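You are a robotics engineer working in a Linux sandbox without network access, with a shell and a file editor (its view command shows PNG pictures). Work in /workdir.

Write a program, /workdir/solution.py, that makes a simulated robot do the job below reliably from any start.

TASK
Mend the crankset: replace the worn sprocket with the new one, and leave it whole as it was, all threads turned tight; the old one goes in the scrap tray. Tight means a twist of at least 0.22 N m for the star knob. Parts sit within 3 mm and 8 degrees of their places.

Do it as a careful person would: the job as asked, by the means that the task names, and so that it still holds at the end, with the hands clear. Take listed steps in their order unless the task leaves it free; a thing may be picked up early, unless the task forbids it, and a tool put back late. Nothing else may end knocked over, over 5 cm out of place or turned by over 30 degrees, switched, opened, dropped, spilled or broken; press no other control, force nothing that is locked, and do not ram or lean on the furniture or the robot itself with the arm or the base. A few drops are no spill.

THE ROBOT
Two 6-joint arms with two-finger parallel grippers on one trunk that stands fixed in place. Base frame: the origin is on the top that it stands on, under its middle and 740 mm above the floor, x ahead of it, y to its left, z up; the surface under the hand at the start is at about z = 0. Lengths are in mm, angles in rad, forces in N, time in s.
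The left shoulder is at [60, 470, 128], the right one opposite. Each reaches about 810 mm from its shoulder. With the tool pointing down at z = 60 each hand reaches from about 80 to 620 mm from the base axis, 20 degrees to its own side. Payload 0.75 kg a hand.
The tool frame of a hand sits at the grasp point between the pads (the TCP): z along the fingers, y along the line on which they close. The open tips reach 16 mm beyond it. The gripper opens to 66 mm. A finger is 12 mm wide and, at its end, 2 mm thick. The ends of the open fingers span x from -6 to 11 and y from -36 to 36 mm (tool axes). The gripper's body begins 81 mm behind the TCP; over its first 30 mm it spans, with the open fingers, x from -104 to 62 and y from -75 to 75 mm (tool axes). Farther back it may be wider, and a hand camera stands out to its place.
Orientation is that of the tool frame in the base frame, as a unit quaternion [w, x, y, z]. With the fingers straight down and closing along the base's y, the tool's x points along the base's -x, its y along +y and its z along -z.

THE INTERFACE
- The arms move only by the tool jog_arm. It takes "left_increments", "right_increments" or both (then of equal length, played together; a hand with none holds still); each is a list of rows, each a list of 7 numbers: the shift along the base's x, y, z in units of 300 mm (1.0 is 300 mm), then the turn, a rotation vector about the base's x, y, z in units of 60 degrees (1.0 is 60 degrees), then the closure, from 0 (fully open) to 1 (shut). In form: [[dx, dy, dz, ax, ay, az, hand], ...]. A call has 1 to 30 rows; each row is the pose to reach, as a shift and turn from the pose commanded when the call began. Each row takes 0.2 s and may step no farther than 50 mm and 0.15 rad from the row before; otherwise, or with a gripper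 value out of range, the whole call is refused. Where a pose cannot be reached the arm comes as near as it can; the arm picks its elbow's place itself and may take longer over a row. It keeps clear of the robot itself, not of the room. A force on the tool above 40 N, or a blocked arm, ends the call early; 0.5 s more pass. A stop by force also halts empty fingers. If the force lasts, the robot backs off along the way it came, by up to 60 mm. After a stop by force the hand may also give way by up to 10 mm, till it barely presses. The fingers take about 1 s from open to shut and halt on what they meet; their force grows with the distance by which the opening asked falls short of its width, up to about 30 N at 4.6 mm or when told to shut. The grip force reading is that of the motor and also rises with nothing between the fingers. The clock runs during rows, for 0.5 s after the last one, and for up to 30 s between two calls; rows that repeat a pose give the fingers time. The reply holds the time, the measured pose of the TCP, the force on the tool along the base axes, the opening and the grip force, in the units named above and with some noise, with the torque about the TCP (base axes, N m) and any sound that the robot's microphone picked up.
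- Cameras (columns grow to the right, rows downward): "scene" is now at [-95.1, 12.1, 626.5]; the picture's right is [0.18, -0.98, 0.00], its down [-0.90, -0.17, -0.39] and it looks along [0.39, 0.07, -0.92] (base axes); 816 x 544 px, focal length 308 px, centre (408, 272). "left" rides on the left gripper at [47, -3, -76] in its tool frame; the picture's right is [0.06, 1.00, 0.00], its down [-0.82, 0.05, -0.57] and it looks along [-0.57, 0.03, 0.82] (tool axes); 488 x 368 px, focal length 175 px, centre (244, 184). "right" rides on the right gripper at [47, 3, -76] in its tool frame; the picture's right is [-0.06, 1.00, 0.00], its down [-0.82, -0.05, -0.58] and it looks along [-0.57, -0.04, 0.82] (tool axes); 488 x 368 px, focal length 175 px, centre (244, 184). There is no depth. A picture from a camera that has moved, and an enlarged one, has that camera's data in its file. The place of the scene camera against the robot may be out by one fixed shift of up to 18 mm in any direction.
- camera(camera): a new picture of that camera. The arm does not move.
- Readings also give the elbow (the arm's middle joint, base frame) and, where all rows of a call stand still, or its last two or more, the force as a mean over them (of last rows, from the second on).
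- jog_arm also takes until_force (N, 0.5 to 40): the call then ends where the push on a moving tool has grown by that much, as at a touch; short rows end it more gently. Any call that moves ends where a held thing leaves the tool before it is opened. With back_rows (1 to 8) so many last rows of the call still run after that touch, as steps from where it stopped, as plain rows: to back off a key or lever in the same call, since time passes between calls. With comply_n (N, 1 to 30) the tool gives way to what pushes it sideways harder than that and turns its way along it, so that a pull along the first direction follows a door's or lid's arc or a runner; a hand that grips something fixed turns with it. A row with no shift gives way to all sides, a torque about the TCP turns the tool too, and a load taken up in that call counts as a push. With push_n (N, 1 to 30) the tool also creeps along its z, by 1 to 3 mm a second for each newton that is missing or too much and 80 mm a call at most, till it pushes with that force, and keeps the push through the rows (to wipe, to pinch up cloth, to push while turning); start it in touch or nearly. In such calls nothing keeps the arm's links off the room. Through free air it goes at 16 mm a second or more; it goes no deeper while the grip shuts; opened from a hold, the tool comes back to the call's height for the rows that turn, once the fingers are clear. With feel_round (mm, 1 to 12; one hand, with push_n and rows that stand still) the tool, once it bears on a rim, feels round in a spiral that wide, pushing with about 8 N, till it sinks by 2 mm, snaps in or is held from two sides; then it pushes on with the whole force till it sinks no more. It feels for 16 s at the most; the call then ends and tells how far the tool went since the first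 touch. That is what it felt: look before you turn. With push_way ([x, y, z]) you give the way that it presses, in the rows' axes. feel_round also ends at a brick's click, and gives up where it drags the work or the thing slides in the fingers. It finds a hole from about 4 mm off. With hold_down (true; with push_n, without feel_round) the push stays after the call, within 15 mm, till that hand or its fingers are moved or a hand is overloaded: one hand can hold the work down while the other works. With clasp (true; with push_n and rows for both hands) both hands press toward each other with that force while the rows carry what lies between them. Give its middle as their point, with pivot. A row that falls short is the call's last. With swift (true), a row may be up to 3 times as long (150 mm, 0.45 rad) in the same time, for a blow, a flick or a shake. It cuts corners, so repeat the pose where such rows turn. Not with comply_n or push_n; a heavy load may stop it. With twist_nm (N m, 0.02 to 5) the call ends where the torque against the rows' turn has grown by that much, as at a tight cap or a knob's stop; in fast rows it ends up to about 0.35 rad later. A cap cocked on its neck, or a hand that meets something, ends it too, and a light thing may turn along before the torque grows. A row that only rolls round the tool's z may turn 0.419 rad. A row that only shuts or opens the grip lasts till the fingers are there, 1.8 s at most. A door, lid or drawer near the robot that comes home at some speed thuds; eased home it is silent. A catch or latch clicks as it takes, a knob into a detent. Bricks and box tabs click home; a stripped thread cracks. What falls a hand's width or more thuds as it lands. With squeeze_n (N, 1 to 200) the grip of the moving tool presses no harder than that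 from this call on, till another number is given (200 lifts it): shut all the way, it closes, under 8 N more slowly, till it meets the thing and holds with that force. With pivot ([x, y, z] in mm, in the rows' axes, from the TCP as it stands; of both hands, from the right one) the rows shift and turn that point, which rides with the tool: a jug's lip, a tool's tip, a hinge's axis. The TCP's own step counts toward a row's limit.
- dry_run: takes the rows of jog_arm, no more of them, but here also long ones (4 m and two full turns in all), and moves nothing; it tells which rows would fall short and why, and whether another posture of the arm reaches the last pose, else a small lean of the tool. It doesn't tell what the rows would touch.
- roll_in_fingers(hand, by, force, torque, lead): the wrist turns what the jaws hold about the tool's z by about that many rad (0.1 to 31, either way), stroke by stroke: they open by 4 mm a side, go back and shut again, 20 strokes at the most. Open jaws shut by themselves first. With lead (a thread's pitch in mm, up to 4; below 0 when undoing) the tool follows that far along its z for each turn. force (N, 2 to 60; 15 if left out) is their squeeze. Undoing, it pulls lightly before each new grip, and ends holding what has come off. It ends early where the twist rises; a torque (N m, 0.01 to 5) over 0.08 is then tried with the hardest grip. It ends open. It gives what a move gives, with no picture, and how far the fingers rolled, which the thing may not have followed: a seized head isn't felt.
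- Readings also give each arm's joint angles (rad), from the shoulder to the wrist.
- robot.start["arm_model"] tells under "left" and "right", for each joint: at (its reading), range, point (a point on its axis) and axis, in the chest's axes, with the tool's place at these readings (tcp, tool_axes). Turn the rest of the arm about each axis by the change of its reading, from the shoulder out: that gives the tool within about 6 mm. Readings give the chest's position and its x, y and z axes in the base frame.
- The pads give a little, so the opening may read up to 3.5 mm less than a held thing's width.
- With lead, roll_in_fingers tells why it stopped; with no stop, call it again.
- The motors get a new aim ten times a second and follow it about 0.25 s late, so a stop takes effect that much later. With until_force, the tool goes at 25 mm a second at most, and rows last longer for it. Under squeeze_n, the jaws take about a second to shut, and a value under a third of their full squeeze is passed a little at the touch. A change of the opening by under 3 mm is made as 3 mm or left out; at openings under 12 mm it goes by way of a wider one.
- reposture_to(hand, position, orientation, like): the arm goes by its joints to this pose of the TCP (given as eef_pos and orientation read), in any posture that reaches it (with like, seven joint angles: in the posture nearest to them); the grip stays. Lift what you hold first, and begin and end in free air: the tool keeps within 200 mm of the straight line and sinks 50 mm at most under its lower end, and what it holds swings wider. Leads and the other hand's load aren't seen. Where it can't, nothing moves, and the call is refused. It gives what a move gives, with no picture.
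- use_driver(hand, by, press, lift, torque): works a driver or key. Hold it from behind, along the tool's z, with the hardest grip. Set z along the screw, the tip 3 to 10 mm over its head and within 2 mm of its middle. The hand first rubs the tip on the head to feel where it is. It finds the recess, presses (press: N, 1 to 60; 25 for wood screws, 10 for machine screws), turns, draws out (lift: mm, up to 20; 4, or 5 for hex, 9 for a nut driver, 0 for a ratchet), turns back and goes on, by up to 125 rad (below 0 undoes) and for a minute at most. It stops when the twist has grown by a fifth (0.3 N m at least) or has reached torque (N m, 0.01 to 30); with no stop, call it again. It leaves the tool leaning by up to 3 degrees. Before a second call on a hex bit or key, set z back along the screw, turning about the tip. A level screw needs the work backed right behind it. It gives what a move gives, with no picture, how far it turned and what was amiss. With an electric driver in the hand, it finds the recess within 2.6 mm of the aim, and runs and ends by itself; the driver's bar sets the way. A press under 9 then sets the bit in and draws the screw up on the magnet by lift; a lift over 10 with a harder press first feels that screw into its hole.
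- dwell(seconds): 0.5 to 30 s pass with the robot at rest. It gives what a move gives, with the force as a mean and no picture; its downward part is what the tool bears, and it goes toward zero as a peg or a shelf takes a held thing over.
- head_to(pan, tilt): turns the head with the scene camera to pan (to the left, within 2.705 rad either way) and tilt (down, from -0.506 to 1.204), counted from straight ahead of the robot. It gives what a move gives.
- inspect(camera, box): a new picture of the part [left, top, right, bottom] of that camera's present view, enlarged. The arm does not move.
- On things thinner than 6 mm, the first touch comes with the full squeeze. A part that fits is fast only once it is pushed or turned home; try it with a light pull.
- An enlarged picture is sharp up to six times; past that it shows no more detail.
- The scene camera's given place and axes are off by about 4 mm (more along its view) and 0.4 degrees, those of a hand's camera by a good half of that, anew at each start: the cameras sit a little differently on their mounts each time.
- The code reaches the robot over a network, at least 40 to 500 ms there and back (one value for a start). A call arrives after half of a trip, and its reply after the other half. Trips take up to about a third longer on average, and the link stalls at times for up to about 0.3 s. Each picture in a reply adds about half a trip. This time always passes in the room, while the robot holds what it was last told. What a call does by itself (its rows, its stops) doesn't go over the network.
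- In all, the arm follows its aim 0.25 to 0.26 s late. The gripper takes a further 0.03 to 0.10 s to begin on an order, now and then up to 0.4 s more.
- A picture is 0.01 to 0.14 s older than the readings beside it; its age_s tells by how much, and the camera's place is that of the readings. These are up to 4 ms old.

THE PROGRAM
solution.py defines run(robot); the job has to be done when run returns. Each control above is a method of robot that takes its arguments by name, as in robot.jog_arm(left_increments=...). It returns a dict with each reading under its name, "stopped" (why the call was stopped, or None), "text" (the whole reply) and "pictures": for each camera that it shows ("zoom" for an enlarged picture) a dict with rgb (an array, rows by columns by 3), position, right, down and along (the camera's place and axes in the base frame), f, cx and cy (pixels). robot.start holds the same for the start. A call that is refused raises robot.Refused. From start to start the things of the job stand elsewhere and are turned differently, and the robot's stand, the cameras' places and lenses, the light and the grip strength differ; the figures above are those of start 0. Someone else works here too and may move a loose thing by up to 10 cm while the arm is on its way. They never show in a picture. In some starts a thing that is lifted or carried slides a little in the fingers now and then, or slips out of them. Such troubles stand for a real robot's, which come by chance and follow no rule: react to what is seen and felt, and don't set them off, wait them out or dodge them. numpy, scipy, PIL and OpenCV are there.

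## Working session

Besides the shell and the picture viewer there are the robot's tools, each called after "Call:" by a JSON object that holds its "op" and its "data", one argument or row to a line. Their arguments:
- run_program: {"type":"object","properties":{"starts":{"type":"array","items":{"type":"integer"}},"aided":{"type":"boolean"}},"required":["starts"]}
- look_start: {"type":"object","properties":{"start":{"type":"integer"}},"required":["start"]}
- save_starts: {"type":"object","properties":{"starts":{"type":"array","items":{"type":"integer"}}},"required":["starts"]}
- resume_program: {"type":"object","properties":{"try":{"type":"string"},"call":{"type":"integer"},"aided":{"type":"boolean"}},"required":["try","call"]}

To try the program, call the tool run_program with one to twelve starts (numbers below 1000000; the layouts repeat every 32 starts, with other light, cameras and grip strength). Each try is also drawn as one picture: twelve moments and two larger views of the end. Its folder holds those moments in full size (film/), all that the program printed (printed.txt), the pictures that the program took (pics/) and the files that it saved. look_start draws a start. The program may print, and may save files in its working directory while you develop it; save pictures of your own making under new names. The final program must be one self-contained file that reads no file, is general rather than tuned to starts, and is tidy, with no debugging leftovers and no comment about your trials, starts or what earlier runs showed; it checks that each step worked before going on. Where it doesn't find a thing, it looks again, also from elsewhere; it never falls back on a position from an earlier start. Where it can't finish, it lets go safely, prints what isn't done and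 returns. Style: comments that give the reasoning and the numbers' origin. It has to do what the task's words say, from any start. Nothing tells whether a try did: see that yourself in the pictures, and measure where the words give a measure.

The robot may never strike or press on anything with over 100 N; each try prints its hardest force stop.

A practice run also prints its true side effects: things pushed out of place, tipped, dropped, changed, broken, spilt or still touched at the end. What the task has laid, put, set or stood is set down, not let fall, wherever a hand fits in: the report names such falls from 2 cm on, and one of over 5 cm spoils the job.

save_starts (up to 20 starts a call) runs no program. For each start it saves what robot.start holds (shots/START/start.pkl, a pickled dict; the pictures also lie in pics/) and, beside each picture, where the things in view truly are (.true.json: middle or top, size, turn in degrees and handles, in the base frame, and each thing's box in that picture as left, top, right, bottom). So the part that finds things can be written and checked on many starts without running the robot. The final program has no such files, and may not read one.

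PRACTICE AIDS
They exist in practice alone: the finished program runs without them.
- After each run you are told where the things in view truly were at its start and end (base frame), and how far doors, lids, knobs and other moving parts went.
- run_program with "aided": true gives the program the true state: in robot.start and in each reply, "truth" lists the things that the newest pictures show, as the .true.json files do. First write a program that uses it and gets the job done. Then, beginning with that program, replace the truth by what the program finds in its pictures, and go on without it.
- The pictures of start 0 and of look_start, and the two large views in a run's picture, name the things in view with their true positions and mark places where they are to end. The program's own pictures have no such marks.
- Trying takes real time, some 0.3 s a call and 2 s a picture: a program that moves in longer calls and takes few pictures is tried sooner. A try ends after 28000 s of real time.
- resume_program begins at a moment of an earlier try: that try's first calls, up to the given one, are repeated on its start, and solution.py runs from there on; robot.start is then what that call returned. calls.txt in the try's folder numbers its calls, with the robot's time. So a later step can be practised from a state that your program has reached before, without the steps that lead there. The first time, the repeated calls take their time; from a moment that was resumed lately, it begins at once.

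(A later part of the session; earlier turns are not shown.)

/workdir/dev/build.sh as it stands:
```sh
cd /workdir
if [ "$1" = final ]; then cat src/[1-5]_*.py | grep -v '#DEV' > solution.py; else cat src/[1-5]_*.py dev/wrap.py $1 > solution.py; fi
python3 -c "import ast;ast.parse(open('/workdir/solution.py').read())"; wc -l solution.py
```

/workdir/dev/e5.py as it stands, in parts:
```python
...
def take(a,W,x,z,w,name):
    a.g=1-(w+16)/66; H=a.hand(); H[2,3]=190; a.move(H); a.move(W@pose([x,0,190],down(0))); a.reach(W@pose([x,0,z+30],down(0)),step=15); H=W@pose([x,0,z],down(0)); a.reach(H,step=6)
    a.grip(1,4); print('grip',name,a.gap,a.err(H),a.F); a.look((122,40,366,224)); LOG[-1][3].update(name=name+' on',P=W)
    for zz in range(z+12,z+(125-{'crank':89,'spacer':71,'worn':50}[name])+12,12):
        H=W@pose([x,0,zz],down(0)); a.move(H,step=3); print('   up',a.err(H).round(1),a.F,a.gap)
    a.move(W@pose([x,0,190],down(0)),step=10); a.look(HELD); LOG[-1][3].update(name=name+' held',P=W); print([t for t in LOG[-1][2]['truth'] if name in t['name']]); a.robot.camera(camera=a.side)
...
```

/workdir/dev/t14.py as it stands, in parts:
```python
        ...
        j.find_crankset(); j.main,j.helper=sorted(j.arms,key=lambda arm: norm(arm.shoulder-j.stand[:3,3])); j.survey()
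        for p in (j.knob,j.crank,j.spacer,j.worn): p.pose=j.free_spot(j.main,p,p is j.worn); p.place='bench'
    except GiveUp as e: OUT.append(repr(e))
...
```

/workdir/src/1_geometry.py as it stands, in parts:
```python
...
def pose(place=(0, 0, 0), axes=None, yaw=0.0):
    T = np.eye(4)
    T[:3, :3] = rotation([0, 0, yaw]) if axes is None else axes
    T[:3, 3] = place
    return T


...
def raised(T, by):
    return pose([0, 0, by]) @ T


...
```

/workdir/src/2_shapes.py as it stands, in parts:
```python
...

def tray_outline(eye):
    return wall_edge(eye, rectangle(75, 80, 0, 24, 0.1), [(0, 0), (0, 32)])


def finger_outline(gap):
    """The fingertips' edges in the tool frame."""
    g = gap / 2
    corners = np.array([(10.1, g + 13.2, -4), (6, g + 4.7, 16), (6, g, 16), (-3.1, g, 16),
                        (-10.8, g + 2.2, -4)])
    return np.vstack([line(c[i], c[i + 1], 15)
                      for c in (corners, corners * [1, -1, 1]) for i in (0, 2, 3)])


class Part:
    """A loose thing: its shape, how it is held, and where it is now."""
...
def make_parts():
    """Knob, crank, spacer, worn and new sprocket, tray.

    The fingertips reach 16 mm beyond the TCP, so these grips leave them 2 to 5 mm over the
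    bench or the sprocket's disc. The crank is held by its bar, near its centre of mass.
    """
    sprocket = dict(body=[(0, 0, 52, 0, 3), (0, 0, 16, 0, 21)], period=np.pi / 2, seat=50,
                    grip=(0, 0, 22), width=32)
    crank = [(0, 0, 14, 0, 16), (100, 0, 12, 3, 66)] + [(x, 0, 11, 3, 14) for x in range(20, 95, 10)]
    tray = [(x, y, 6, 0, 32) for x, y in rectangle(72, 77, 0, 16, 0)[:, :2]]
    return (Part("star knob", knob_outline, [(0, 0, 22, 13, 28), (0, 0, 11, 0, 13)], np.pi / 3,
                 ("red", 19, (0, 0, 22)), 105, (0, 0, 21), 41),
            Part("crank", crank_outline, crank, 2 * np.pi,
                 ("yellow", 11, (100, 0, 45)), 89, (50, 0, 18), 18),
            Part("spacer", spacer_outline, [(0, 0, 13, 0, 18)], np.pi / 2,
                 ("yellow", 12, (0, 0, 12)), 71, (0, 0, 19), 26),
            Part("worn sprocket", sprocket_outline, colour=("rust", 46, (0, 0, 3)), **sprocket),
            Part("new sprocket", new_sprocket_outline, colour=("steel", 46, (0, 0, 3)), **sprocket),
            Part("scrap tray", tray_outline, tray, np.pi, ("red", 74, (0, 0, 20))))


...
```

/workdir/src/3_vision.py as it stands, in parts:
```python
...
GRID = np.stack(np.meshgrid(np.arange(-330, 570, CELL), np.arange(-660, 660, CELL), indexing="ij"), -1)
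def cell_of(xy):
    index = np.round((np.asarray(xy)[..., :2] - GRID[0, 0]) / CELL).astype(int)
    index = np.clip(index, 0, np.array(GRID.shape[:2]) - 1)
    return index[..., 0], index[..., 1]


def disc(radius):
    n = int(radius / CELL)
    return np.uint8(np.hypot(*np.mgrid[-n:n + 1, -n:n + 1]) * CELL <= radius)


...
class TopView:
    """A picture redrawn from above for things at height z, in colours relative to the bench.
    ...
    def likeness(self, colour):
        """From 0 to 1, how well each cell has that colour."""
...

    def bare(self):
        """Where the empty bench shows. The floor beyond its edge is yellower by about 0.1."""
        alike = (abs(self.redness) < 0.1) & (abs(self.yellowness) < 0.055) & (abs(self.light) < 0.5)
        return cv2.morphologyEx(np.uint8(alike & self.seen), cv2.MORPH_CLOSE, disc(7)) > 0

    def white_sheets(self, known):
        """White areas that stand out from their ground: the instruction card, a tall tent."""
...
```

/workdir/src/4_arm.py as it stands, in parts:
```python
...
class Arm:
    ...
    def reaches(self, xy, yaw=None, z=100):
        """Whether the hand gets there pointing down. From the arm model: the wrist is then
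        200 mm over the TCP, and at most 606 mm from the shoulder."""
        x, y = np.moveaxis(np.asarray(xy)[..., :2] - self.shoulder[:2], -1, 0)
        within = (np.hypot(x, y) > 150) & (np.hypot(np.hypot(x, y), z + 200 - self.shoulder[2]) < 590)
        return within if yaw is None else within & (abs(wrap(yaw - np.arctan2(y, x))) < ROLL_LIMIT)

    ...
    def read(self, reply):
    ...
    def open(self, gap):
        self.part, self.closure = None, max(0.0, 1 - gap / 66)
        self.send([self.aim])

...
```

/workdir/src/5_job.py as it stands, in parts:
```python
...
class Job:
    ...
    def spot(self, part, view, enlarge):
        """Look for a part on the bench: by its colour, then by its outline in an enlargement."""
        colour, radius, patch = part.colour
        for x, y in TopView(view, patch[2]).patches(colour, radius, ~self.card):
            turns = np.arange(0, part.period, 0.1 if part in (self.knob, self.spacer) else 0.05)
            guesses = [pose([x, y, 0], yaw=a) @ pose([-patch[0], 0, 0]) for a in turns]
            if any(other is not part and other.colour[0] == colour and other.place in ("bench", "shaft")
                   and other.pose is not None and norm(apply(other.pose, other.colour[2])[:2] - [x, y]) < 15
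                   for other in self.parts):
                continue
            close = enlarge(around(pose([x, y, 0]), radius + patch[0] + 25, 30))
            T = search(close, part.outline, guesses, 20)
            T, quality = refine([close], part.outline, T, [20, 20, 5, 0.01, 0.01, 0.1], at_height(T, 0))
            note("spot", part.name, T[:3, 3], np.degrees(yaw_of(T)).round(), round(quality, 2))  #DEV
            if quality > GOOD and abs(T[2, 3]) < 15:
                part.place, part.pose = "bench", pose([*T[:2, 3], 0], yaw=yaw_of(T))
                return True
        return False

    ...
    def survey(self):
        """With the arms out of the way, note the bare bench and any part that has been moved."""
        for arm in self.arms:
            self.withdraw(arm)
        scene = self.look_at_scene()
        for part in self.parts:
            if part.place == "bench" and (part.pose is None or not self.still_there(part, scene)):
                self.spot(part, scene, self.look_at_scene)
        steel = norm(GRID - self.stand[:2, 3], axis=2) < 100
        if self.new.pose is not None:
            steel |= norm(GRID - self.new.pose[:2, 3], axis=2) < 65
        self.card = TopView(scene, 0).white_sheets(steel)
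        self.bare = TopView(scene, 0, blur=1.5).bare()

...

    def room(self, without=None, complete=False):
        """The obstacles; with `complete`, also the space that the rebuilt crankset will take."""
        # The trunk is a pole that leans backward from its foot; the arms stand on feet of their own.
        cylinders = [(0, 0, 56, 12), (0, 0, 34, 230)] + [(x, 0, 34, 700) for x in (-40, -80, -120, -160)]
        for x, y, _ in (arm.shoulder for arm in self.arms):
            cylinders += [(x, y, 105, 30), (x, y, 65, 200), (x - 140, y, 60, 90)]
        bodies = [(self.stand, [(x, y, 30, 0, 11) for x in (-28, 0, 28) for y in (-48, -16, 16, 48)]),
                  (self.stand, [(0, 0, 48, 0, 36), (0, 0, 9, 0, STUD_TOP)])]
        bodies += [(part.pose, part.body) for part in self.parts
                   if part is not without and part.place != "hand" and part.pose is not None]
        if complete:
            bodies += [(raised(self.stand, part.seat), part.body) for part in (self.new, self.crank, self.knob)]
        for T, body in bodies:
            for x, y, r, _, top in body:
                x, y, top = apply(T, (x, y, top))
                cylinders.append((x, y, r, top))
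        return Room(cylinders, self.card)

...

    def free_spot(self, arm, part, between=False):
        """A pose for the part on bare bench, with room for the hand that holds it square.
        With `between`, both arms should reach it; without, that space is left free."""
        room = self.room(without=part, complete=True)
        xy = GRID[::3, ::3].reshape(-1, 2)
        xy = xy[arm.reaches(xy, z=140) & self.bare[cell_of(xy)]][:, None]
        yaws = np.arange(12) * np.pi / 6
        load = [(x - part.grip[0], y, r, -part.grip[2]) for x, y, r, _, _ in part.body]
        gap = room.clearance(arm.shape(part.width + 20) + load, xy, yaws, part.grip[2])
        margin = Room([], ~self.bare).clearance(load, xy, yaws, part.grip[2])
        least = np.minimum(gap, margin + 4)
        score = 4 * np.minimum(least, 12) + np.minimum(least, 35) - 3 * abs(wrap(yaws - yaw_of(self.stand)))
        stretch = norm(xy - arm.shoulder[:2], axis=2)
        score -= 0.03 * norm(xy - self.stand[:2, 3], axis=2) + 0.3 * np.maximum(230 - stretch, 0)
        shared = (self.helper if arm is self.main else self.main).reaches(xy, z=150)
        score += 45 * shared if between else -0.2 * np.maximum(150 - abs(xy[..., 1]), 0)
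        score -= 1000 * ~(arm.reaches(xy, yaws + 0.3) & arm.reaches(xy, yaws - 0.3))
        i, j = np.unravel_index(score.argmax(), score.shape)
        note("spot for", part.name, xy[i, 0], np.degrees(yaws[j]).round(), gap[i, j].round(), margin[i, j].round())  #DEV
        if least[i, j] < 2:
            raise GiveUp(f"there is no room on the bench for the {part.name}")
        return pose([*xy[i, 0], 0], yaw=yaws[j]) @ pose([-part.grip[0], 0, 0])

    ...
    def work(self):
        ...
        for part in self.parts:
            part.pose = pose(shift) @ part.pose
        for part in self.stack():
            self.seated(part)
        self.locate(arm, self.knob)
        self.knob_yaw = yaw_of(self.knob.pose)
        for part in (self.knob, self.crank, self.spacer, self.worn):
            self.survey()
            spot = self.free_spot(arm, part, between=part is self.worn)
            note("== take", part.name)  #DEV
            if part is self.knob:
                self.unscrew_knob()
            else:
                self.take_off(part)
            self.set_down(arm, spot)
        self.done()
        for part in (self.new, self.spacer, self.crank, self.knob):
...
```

View /workdir/dev/m.png

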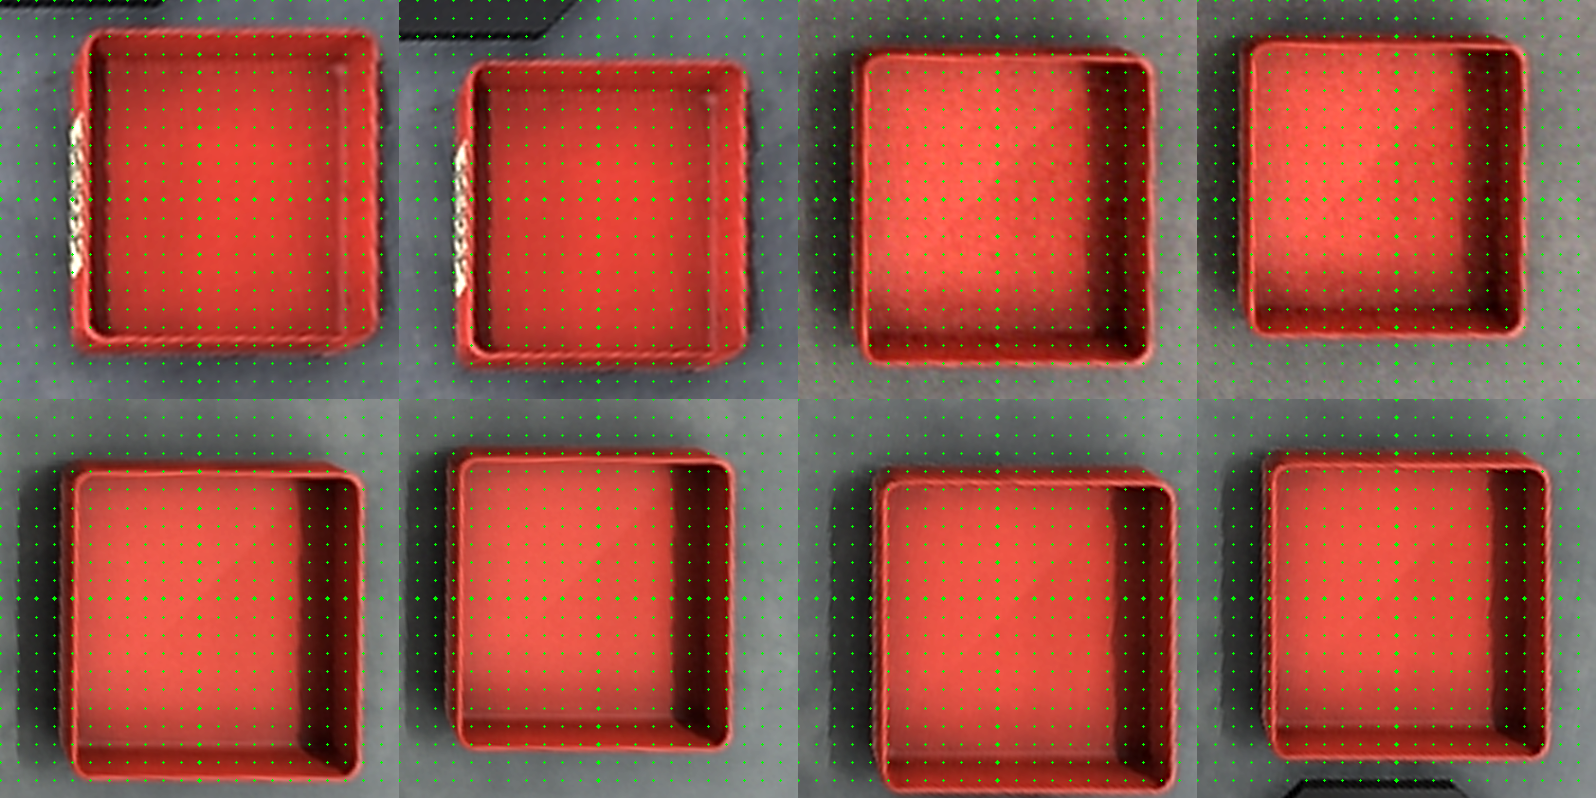

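```bash
cd /workdir && cat > dev/ed.py <<'E'
import glob
def sub(old,new,cnt=1):
    hits=[(f,open(f).read()) for f in sorted(glob.glob('/workdir/src/*.py'))]; n=sum(s.count(old) for f,s in hits)
    assert n==cnt or (cnt==0 and n), (n,old[:80])
    for f,s in hits:
        if old in s: open(f,'w').write(s.replace(old,new))
def block(start,end,new):
    hits=[(f,open(f).read()) for f in sorted(glob.glob('/workdir/src/*.py'))]; hits=[h for h in hits if start in h[1]]; assert len(hits)==1 and hits[0][1].count(start)==1,start
    f,s=hits[0]; i=s.index(start); j=s.index(end,i+1) if end else len(s); open(f,'w').write(s[:i]+new+s[j:])
E
cd dev && python3 - <<'E'
from ed import *
block('def tray_outline','def finger_outline','')
sub('Part("scrap tray", tray_outline, tray','Part("scrap tray", None, tray')
sub('''    def bare(self):''','''    def red_rectangle(self, sides):
        """The pose of a red area with about these sides, the shorter along its x; or None."""
        red = cv2.morphologyEx(np.uint8(self.likeness("red")), cv2.MORPH_CLOSE, disc(9))
        for contour in cv2.findContours(red, cv2.RETR_EXTERNAL, cv2.CHAIN_APPROX_NONE)[0]:
            middle, size, angle = cv2.minAreaRect(np.float32(GRID[contour[:, 0, 1], contour[:, 0, 0]]))
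            if (abs(np.sort(size) - sides) < 25).all():
                return pose([*middle, 0], yaw=np.radians(angle + 90 * (size[0] > size[1])))
        return None

    def bare(self):''')
sub('''        colour, radius, patch = part.colour
        for x, y in TopView''','''        colour, radius, patch = part.colour
        if part is self.tray:
            found = TopView(view, patch[2]).red_rectangle((158, 168))    # its walls add to its size
            part.pose = part.pose if found is None else found
            return found is not None
        for x, y in TopView''')
sub('("red", 74, (0, 0, 20))','("red", 74, (0, 0, 16))')
sub('np.minimum(least, 35) - 3','np.minimum(least, 28) - 3')
sub('score -= 0.03 * norm(xy - self.stand[:2, 3], axis=2) + 0.3 * np.maximum(230 - stretch, 0)','score -= 0.1 * norm(xy - self.stand[:2, 3], axis=2) + 0.25 * np.maximum(225 - stretch, 0)')
sub('''        xy = xy[arm.reaches(xy, z=140) & self.bare[cell_of(xy)]][:, None]''','''        xy = xy[arm.reaches(xy, z=140) & self.bare[cell_of(xy)] & (abs(xy[:, 1]) < abs(arm.shoulder[1]))][:, None]''')
E
bash build.sh; python3 t14.py $(seq 0 31) | sed 's/crankset.*star knob//' | cut -c1-170
```

```text
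1430 solution.py
0  [ 237. -273.] 180.0 33.0 27.0 | crank [ 156. -300.] 150.0 30.0 40.0 | spacer [ 282. -318.] 150.0 30.0 90.0 | worn  [192.   6.] 180.0 28.0 64.0
1  [-96. 294.] 0.0 29.0 79.0 | crank [183. 150.] 0.0 27.0 29.0 | spacer [-24. 132.] 30.0 26.0 77.0 | worn  [-195.  321.] 30.0 31.0 38.0
2  [219. 186.] 0.0 30.0 40.0 | crank [-33. 132.] 0.0 26.0 36.0 | spacer [255. 375.] 0.0 88.0 24.0 | worn  [219. -30.] 0.0 27.0 15.0
3  [-60. 150.] 0.0 31.0 75.0 | crank [-114.  285.] 0.0 31.0 42.0 | spacer [ 57. 123.] 300.0 29.0 47.0 | worn  [129.  60.] 0.0 28.0 29.0
4  [-33. 186.] 330.0 29.0 66.0 | crank [-51. 276.] 0.0 31.0 57.0 | spacer [201. 294.] 30.0 30.0 31.0 | worn  [237. -48.] 0.0 28.0 24.0
5  [ -6. 159.] 0.0 30.0 58.0 | crank [-42. 240.] 30.0 29.0 27.0 | spacer [255. 168.] 0.0 29.0 54.0 | worn  [255. -39.] 0.0 21.0 13.0
6  [219. 276.] 30.0 30.0 24.0 | crank [255. 357.] 330.0 28.0 25.0 | spacer [282. 159.] 30.0 29.0 25.0 | worn  [255. -39.] 0.0 22.0 16.0
7  [ -6. 222.] 0.0 31.0 49.0 | crank [192. 267.] 0.0 30.0 37.0 | spacer [300. 258.] 0.0 34.0 26.0 | worn  [120. -75.] 270.0 26.0 38.0
8  [ 300. -282.] 180.0 28.0 25.0 | crank [   3. -156.] 150.0 29.0 26.0 | spacer [ 264. -354.] 210.0 29.0 25.0 | worn  [ 354. -372.] 150.0 30.0 67.0
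9  [-105.  267.] 0.0 30.0 48.0 | crank [147. 132.] 0.0 21.0 18.0 | spacer [-123.  330.] 300.0 33.0 72.0 | worn  [138.  33.] 0.0 32.0 30.0
10  [-42. 159.] 0.0 27.0 65.0 | crank [-96. 294.] 0.0 32.0 41.0 | spacer [219. 177.] 0.0 33.0 52.0 | worn  [219. -39.] 0.0 17.0 16.0
11  [-15. 258.] 0.0 30.0 61.0 | crank [219. 312.] 0.0 45.0 30.0 | spacer [-33. 168.] 330.0 27.0 78.0 | worn  [138.  24.] 0.0 33.0 44.0
12  [  30. -156.] 150.0 28.0 87.0 | crank [ 246. -363.] 210.0 28.0 29.0 | spacer [ -33. -192.] 180.0 30.0 38.0 | worn  [102. -75.] 180.0 12.0 22.0
13  [ -6. 249.] 0.0 29.0 56.0 | crank [210. 303.] 0.0 35.0 25.0 | spacer [-51. 204.] 30.0 30.0 78.0 | worn  [102. -75.] 0.0 15.0 9.0
14  [-96. 150.] 0.0 27.0 56.0 | crank [-132.  294.] 300.0 32.0 27.0 | spacer [183. 222.] 30.0 33.0 24.0 | worn  [138.  -3.] 0.0 28.0 29.0
15  [ 300. -300.] 180.0 29.0 28.0 | crank [ 282. -408.] 150.0 51.0 28.0 | spacer [ 156. -129.] 90.0 30.0 69.0 | worn  [174. -39.] 180.0 30.0 56.0
16  [-15. 258.] 0.0 28.0 61.0 | crank [-42. 168.] 330.0 31.0 37.0 | spacer [201. 294.] 30.0 33.0 31.0 | worn  [138. -12.] 0.0 28.0 38.0
17  [ 246. -147.] 180.0 26.0 57.0 | crank [  21. -147.] 180.0 27.0 35.0 | spacer [ 246. -372.] 150.0 31.0 28.0 | worn  [255.  15.] 210.0 26.0 20.0
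18  [174. 150.] 330.0 29.0 44.0 | crank [237. 195.] 270.0 25.0 24.0 | spacer [ 57. 114.] 300.0 28.0 50.0 | worn  [219. -57.] 0.0 4.0 3.0
19  [156. 150.] 330.0 29.0 51.0 | crank [228. 195.] 270.0 31.0 26.0 | spacer [ 48. 123.] 300.0 29.0 51.0 | worn  [84. 69.] 0.0 1.0 13.0 | GiveUp('there is no room on the 
20  [ 48. 231.] 0.0 33.0 44.0 | crank [237. 276.] 0.0 31.0 40.0 | spacer [ 21. 159.] 30.0 29.0 59.0 | worn  [138.  -3.] 0.0 25.0 25.0
21  [ 201. -291.] 180.0 29.0 53.0 | crank [  75. -282.] 180.0 28.0 55.0 | spacer [ 246. -345.] 150.0 32.0 98.0 | worn  [147.  15.] 150.0 29.0 31.0
22  [-42. 231.] 0.0 30.0 57.0 | crank [-87. 303.] 0.0 28.0 33.0 | spacer [ 75. 258.] 60.0 25.0 36.0 | worn  [165.  15.] 0.0 30.0 32.0
23  [-96. 294.] 0.0 31.0 60.0 | crank [192. 177.] 0.0 24.0 15.0 | spacer [-60. 168.] 0.0 17.0 69.0 | worn  [201. -57.] 0.0 19.0 10.0
24  [192. 195.] 0.0 24.0 20.0 | crank [-33. 114.] 30.0 17.0 21.0 | spacer [-105.  312.] 0.0 13.0 51.0 | worn  [147. -12.] 0.0 31.0 26.0
25  [-96. 258.] 0.0 28.0 48.0 | crank [-132.  186.] 120.0 28.0 38.0 | spacer [192. 168.] 30.0 28.0 26.0 | worn  [-141.  339.] 300.0 20.0 25.0
26  [246. 186.] 0.0 33.0 26.0 | crank [-24. 132.] 0.0 18.0 27.0 | spacer [255. 375.] 0.0 88.0 24.0 | worn  [219. -39.] 330.0 20.0 15.0
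27  [-105.  222.] 0.0 28.0 52.0 | crank [111. 249.] 0.0 29.0 33.0 | spacer [-51. 276.] 60.0 41.0 69.0 | worn  [138. -12.] 0.0 30.0 29.0
28  [174. 285.] 30.0 35.0 27.0 | crank [-51. 303.] 0.0 28.0 35.0 | spacer [246. 150.] 30.0 33.0 24.0 | worn  [183. -66.] 0.0 26.0 23.0
29  [ 48. 150.] 0.0 30.0 80.0 | crank [ 12. 231.] 30.0 28.0 24.0 | spacer [264. 348.] 0.0 29.0 31.0 | worn  [300.  15.] 0.0 31.0 29.0
30  [ 282. -345.] 150.0 43.0 26.0 | crank [ 291. -426.] 150.0 29.0 56.0 | spacer [ 102. -129.] 120.0 26.0 79.0 | worn  [156. -57.] 180.0 27.0 44.0
31  [-60. 303.] 0.0 24.0 54.0 | crank [84. 96.] 330.0 23.0 25.0 | spacer [246. 204.] 30.0 29.0 23.0 | worn  [183. -12.] 0.0 26.0 22.0
```

View /workdir/dev/m.png

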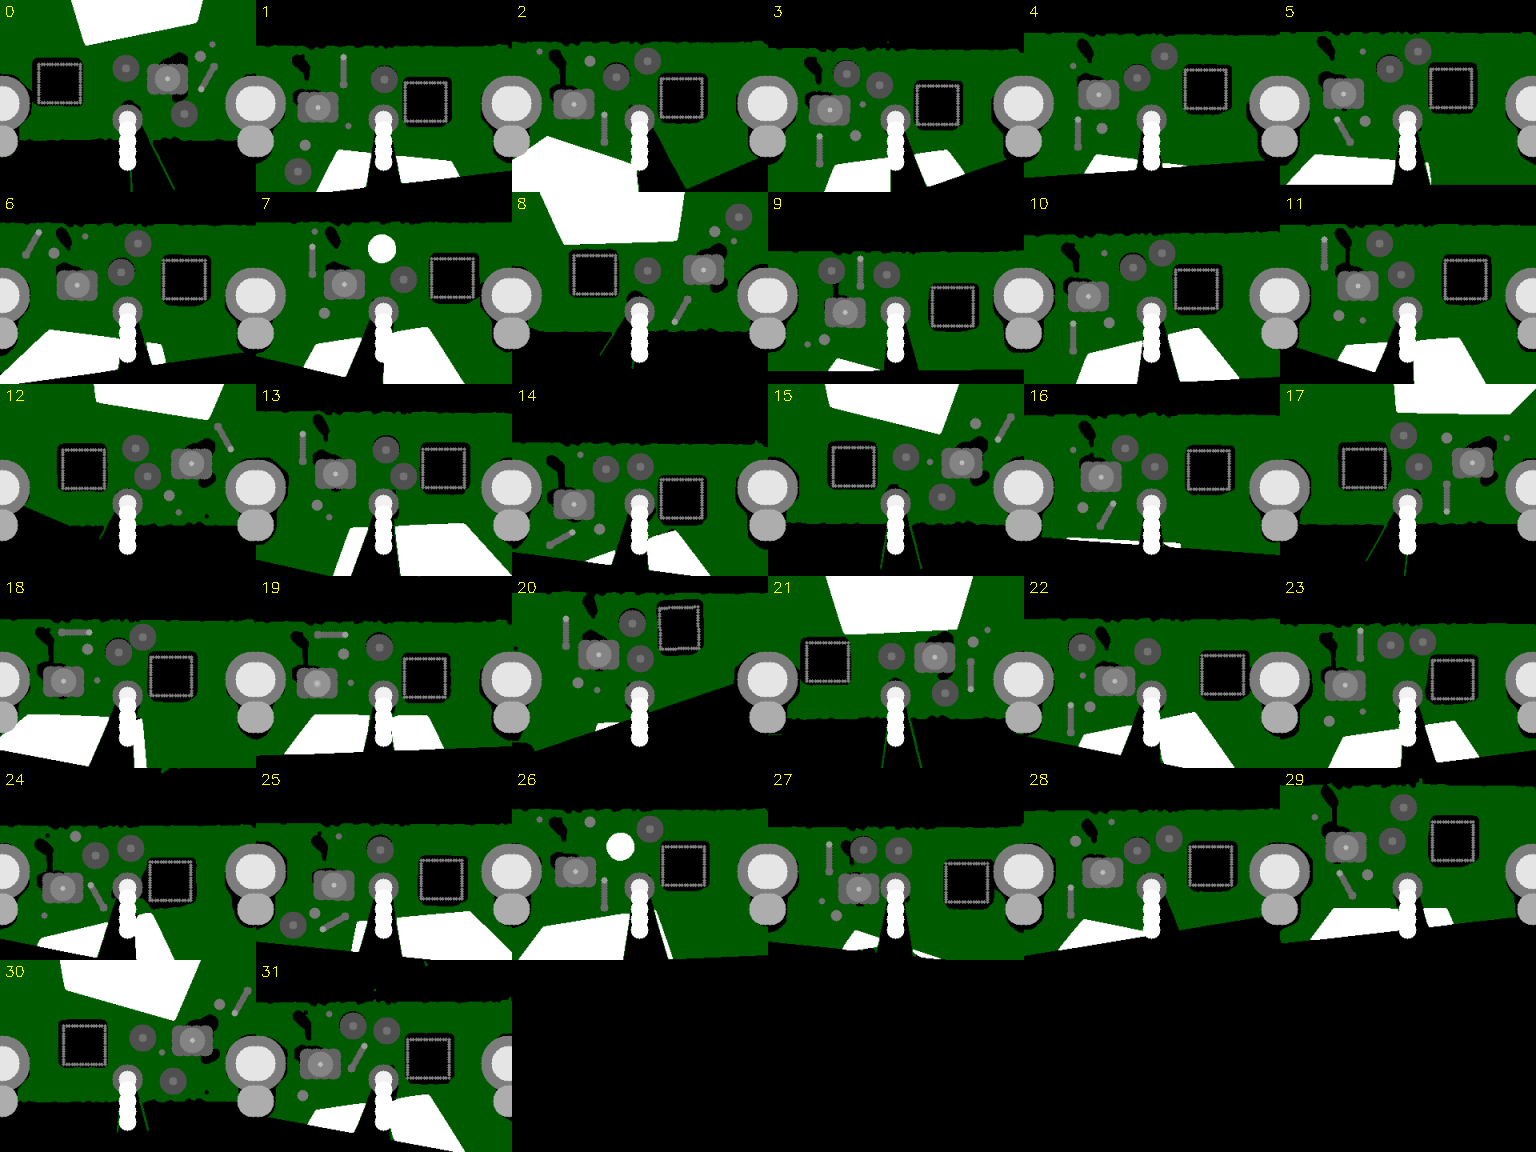

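```bash
cd /workdir/dev && python3 - <<'E'
from ed import *
sub('''    def room(self, without=None, complete=False):
        """The obstacles; with `complete`, also the space that the rebuilt crankset will take."""''','''    def room(self, without=None, planned=()):
        """The obstacles, but for one part, and with parts at `planned` poses as well."""''')
sub('''        if complete:
            bodies += [(raised(self.stand, part.seat), part.body) for part in (self.new, self.crank, self.knob)]
''','''        bodies += [(T, part.body) for part, T in planned]
''')
sub('''    def free_spot(self, arm, part, between=False):''','''    def parking_spot(self, part):
        """A spot for a part off the shaft. The larger ones that are still to come choose first."""
        planned = []
        for other in (self.worn, self.crank, self.knob, self.spacer):
            if other is part or other.place == "shaft":
                planned.append((other, self.free_spot(self.main, other, other is self.worn, planned)))
        return dict(planned)[part]

    def free_spot(self, arm, part, between=False, planned=()):''')
sub('''        room = self.room(without=part, complete=True)
''','''        rebuilt = [(other, raised(self.stand, other.seat)) for other in (self.new, self.crank, self.knob)]
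        room = self.room(part, [*rebuilt, *planned])
''')
sub("spot = self.free_spot(arm, part, between=part is self.worn)","spot = self.parking_spot(part)")
block('        steel = norm(GRID - self.stand','        self.bare = TopView','''        if self.new.pose is not None:       # its steel and the stand's may gleam as white as the card
            steel = (norm(GRID - self.stand[:2, 3], axis=2) < 100) | (norm(GRID - self.new.pose[:2, 3], axis=2) < 65)
            self.card = TopView(scene, 0).white_sheets(steel)
''')
sub('''        if self.new.pose is not None:       # its''','''        if self.new.pose is not None and not self.card.any():       # its''')
E
bash build.sh; sed -i 's/j.free_spot(j.main,p,p is j.worn)/j.parking_spot(p)/' t14.py; python3 t14.py 7 26 18 19 | cut -c1-600
```

```text
1437 solution.py
7 crankset [101.8 145.7   6.2] 0.3454951855013195 0.8028169014084507 | spot new  [232.    6.9   3.8] 5.0 0.52 | spot new  [-123.4 -180.8    0.9] 15.0 0.25 | spot new  [-271.9 -233.4   -3.6] 60.0 0.24 | spot new  [ 95.7 104.9  -0. ] 44.0 0.37 | worn  [129. -66.] 0.0 35.0 25.0 | crank [192. 267.] 0.0 30.0 37.0 | star knob [ -6. 222.] 0.0 31.0 49.0 | spacer [-33. 150.] 30.0 29.0 62.0 | worn  [129. -66.] 0.0 35.0 25.0 | crank [192. 267.] 0.0 30.0 37.0 | spacer [-33. 150.] 30.0 29.0 62.0 | worn  [129. -66.] 0.0 35.0 25.0 | spacer [-33. 150.] 30.0 29.0 62.0 | worn  [129. -66.] 0.0 35.0 25.0
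26 crankset [ 59.3 239.3  11.1] 0.18283152279581205 0.8055555555555556 | spot new  [146.   69.6  15.1] 4.0 0.64 | spot new  [ 57.4 190.5  -0.4] 78.0 0.3 | spot new  [-169.3  200.7    1.4] 76.0 0.19 | spot new  [-159.   332.6    0.7] 23.0 0.17 | worn  [219. -30.] 0.0 30.0 16.0 | crank [-69. 285.] 300.0 30.0 36.0 | star knob [219. 177.] 0.0 29.0 50.0 | spacer [-78. 159.] 30.0 28.0 30.0 | worn  [219. -30.] 0.0 30.0 16.0 | crank [-69. 285.] 300.0 30.0 36.0 | spacer [-78. 159.] 30.0 28.0 30.0 | worn  [219. -30.] 0.0 30.0 16.0 | spacer [-78. 159.] 30.0 28.0 30.0 | worn  [219. -30.] 0.0 30.0 16.0
18 crankset [ 53.  240.9  11.5] -0.23494831210834308 0.9123505976095617 | spot new  [162.3  33.5   6.7] 69.0 0.82 | worn  [201. 159.] 330.0 28.0 28.0 | crank [57. 96.] 0.0 20.0 24.0 | star knob [237. 249.] 60.0 19.0 15.0 | spacer [246. 384.] 0.0 73.0 27.0 | worn  [192. 159.] 330.0 26.0 27.0 | crank [57. 96.] 0.0 20.0 24.0 | spacer [246. 384.] 0.0 73.0 27.0 | worn  [192. 159.] 330.0 24.0 27.0 | spacer [246. 384.] 0.0 73.0 27.0 | worn  [192. 159.] 330.0 24.0 27.0
19 crankset [ 46.  248.4   5.3] -0.075702630160034 0.8163265306122449 | spot new  [180.2  15.5  11.3] 34.0 0.7 | worn  [192. 150.] 0.0 29.0 31.0 | crank [66. 96.] 0.0 27.0 40.0 | star knob [228. 240.] 30.0 21.0 17.0 | spacer [ 93. 150.] 300.0 12.0 24.0 | worn  [174. 150.] 330.0 29.0 33.0 | crank [ 12. 114.] 30.0 23.0 31.0 | spacer [237. 384.] 0.0 68.0 25.0 | worn  [174. 150.] 330.0 29.0 33.0 | spacer [237. 384.] 0.0 68.0 25.0 | worn  [174. 150.] 330.0 29.0 33.0
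```

Call:
{"op": "run_program", "data": {
  "starts": [0,1,4,8],
  "aided": true
}}

```text
start 0: the program ran to its end; ended at 339 s after 184 calls; force stops 0; side effects: none; picture: runs/011_start0/film.png
truly, at the start (base frame, mm): new sprocket middle [19.0, -202.0, 11.0], turned -49.0 degrees; shaft spacer middle [150.0, -140.0, 80.0], turned -90.0 degrees; crank arm middle [102.0, -140.0, 122.0], turned -180.0 degrees; star knob middle [150.0, -140.0, 119.0], turned -90.0 degrees; worn sprocket middle [150.0, -140.0, 61.0], turned -90.0 degrees; scrap tray top [130.0, 260.0, 4.0], turned -90.0 degrees; sealed grease tub middle [520.0, -420.0, 30.0], turned -103.0 degrees; scrap tray middle [130.0, 260.0, 16.0], turned -90.0 degrees
truly, at the end (base frame, mm): new sprocket middle [19.0, -202.0, 11.0], turned -49.0 degrees; shaft spacer middle [150.0, -140.0, 80.0], turned -90.0 degrees; crank arm middle [102.0, -140.0, 122.0], turned 180.0 degrees; star knob middle [150.0, -140.0, 119.0], turned 173.0 degrees; worn sprocket middle [150.0, -140.0, 60.0], turned -90.0 degrees; scrap tray top [130.0, 260.0, 4.0], turned -90.0 degrees; leaflet middle [407.0, -20.0, 133.0], turned -79.0 degrees; scrap tray middle [130.0, 260.0, 16.0], turned -90.0 degrees
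Stopped: Lost(). Not done: take the worn sprocket off; fit the new sprocket; put the spacer back; put the crank back; screw the star knob tight; put the worn sprocket in the scrap tray.
calls 185 time 338.6 cpu 6

start 1: the program ran to its end; ended at 1013 s after 560 calls; force stops 0; side effects: none; picture: runs/011_start1/film.png
truly, at the start (base frame, mm): new sprocket middle [156.0, -9.0, 11.0], turned 86.0 degrees; shaft spacer middle [50.0, 240.0, 80.0], turned 90.0 degrees; crank arm middle [98.0, 240.0, 122.0], turned 0.0 degrees; star knob middle [50.0, 240.0, 119.0], turned 90.0 degrees; worn sprocket middle [50.0, 240.0, 61.0], turned 90.0 degrees; scrap tray top [70.0, -160.0, 4.0], turned 90.0 degrees
truly, at the end (base frame, mm): new sprocket middle [50.0, 240.0, 61.0], turned 90.0 degrees; shaft spacer middle [50.0, 240.0, 80.0], turned 90.0 degrees; crank arm middle [98.0, 238.0, 122.0], turned -2.0 degrees; star knob middle [50.0, 240.0, 119.0], turned -166.0 degrees; worn sprocket middle [68.0, -165.0, 15.0], turned -88.0 degrees; scrap tray top [74.0, -139.0, 4.0], turned 87.0 degrees
calls 561 time 1012.5 cpu 21

start 4: the program ran to its end; ended at 1112 s after 605 calls; force stops 0; side effects: none; picture: runs/011_start4/film.png
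truly, at the start (base frame, mm): new sprocket middle [165.0, 46.0, 11.0], turned -145.0 degrees; shaft spacer middle [100.0, 190.0, 80.0], turned 90.0 degrees; crank arm middle [148.0, 190.0, 122.0], turned 0.0 degrees; star knob middle [100.0, 190.0, 119.0], turned 90.0 degrees; worn sprocket middle [100.0, 190.0, 61.0], turned 90.0 degrees; scrap tray top [120.0, -210.0, 4.0], turned 90.0 degrees; scrap tray middle [120.0, -210.0, 16.0], turned 90.0 degrees
truly, at the end (base frame, mm): new sprocket middle [100.0, 190.0, 61.0], turned 180.0 degrees; shaft spacer middle [100.0, 190.0, 80.0], turned 90.0 degrees; crank arm middle [148.0, 188.0, 122.0], turned -2.0 degrees; star knob middle [100.0, 190.0, 119.0], turned 74.0 degrees; worn sprocket middle [255.0, -45.0, 11.0], turned 91.0 degrees; scrap tray top [120.0, -210.0, 4.0], turned 90.0 degrees; scrap tray middle [120.0, -210.0, 16.0], turned 90.0 degrees
.robot.jog_arm(**{f"{self.side}_increments": increments}, **options)
  File "solution.py", line 1416, in g
    r = f(**k); s.add(n, k, r); return r
           ~~~~~~~~~~~~^^
Refused: row 1 steps farther than a row can; nothing moved

calls 605 time 1111.1 cpu 19

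start 8: the program ran to its end; ended at 230 s after 118 calls; force stops 0; side effects: none; picture: runs/011_start8/film.png
truly, at the start (base frame, mm): new sprocket middle [149.0, -34.0, 11.0], turned -82.0 degrees; shaft spacer middle [150.0, -240.0, 80.0], turned -90.0 degrees; crank arm middle [102.0, -240.0, 122.0], turned -180.0 degrees; star knob middle [150.0, -240.0, 119.0], turned -90.0 degrees; worn sprocket middle [150.0, -240.0, 61.0], turned -90.0 degrees; scrap tray top [130.0, 160.0, 4.0], turned -90.0 degrees
truly, at the end (base frame, mm): new sprocket middle [149.0, -34.0, 11.0], turned -82.0 degrees; shaft spacer middle [150.0, -240.0, 80.0], turned -90.0 degrees; crank arm middle [102.0, -240.0, 122.0], turned 179.0 degrees; star knob middle [150.0, -240.0, 119.0], turned -144.0 degrees; worn sprocket middle [150.0, -240.0, 61.0], turned -90.0 degrees; scrap tray top [130.0, 160.0, 4.0], turned -90.0 degrees; leaflet middle [345.0, 70.0, 133.0], turned -89.0 degrees; scrap tray middle [130.0, 160.0, 16.0], turned -90.0 degrees
~~~~~~~~~~~~~~^^^^^
  File "solution.py", line 980, in measure_grip
    part, guess = arm.part, arm.held()
                            ~~~~~~~~^^
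  File "solution.py", line 641, in held
    return self.hand() @ self.in_hand
           ~~~~~~~~~~~~^~~~~~~~~~~~~~
ValueError: matmul: Input operand 1 does not have enough dimensions (has 0, gufunc core with signature (n?,k),(k,m?)->(n?,m?) requires 1)

calls 119 time 230.3 cpu 5
```

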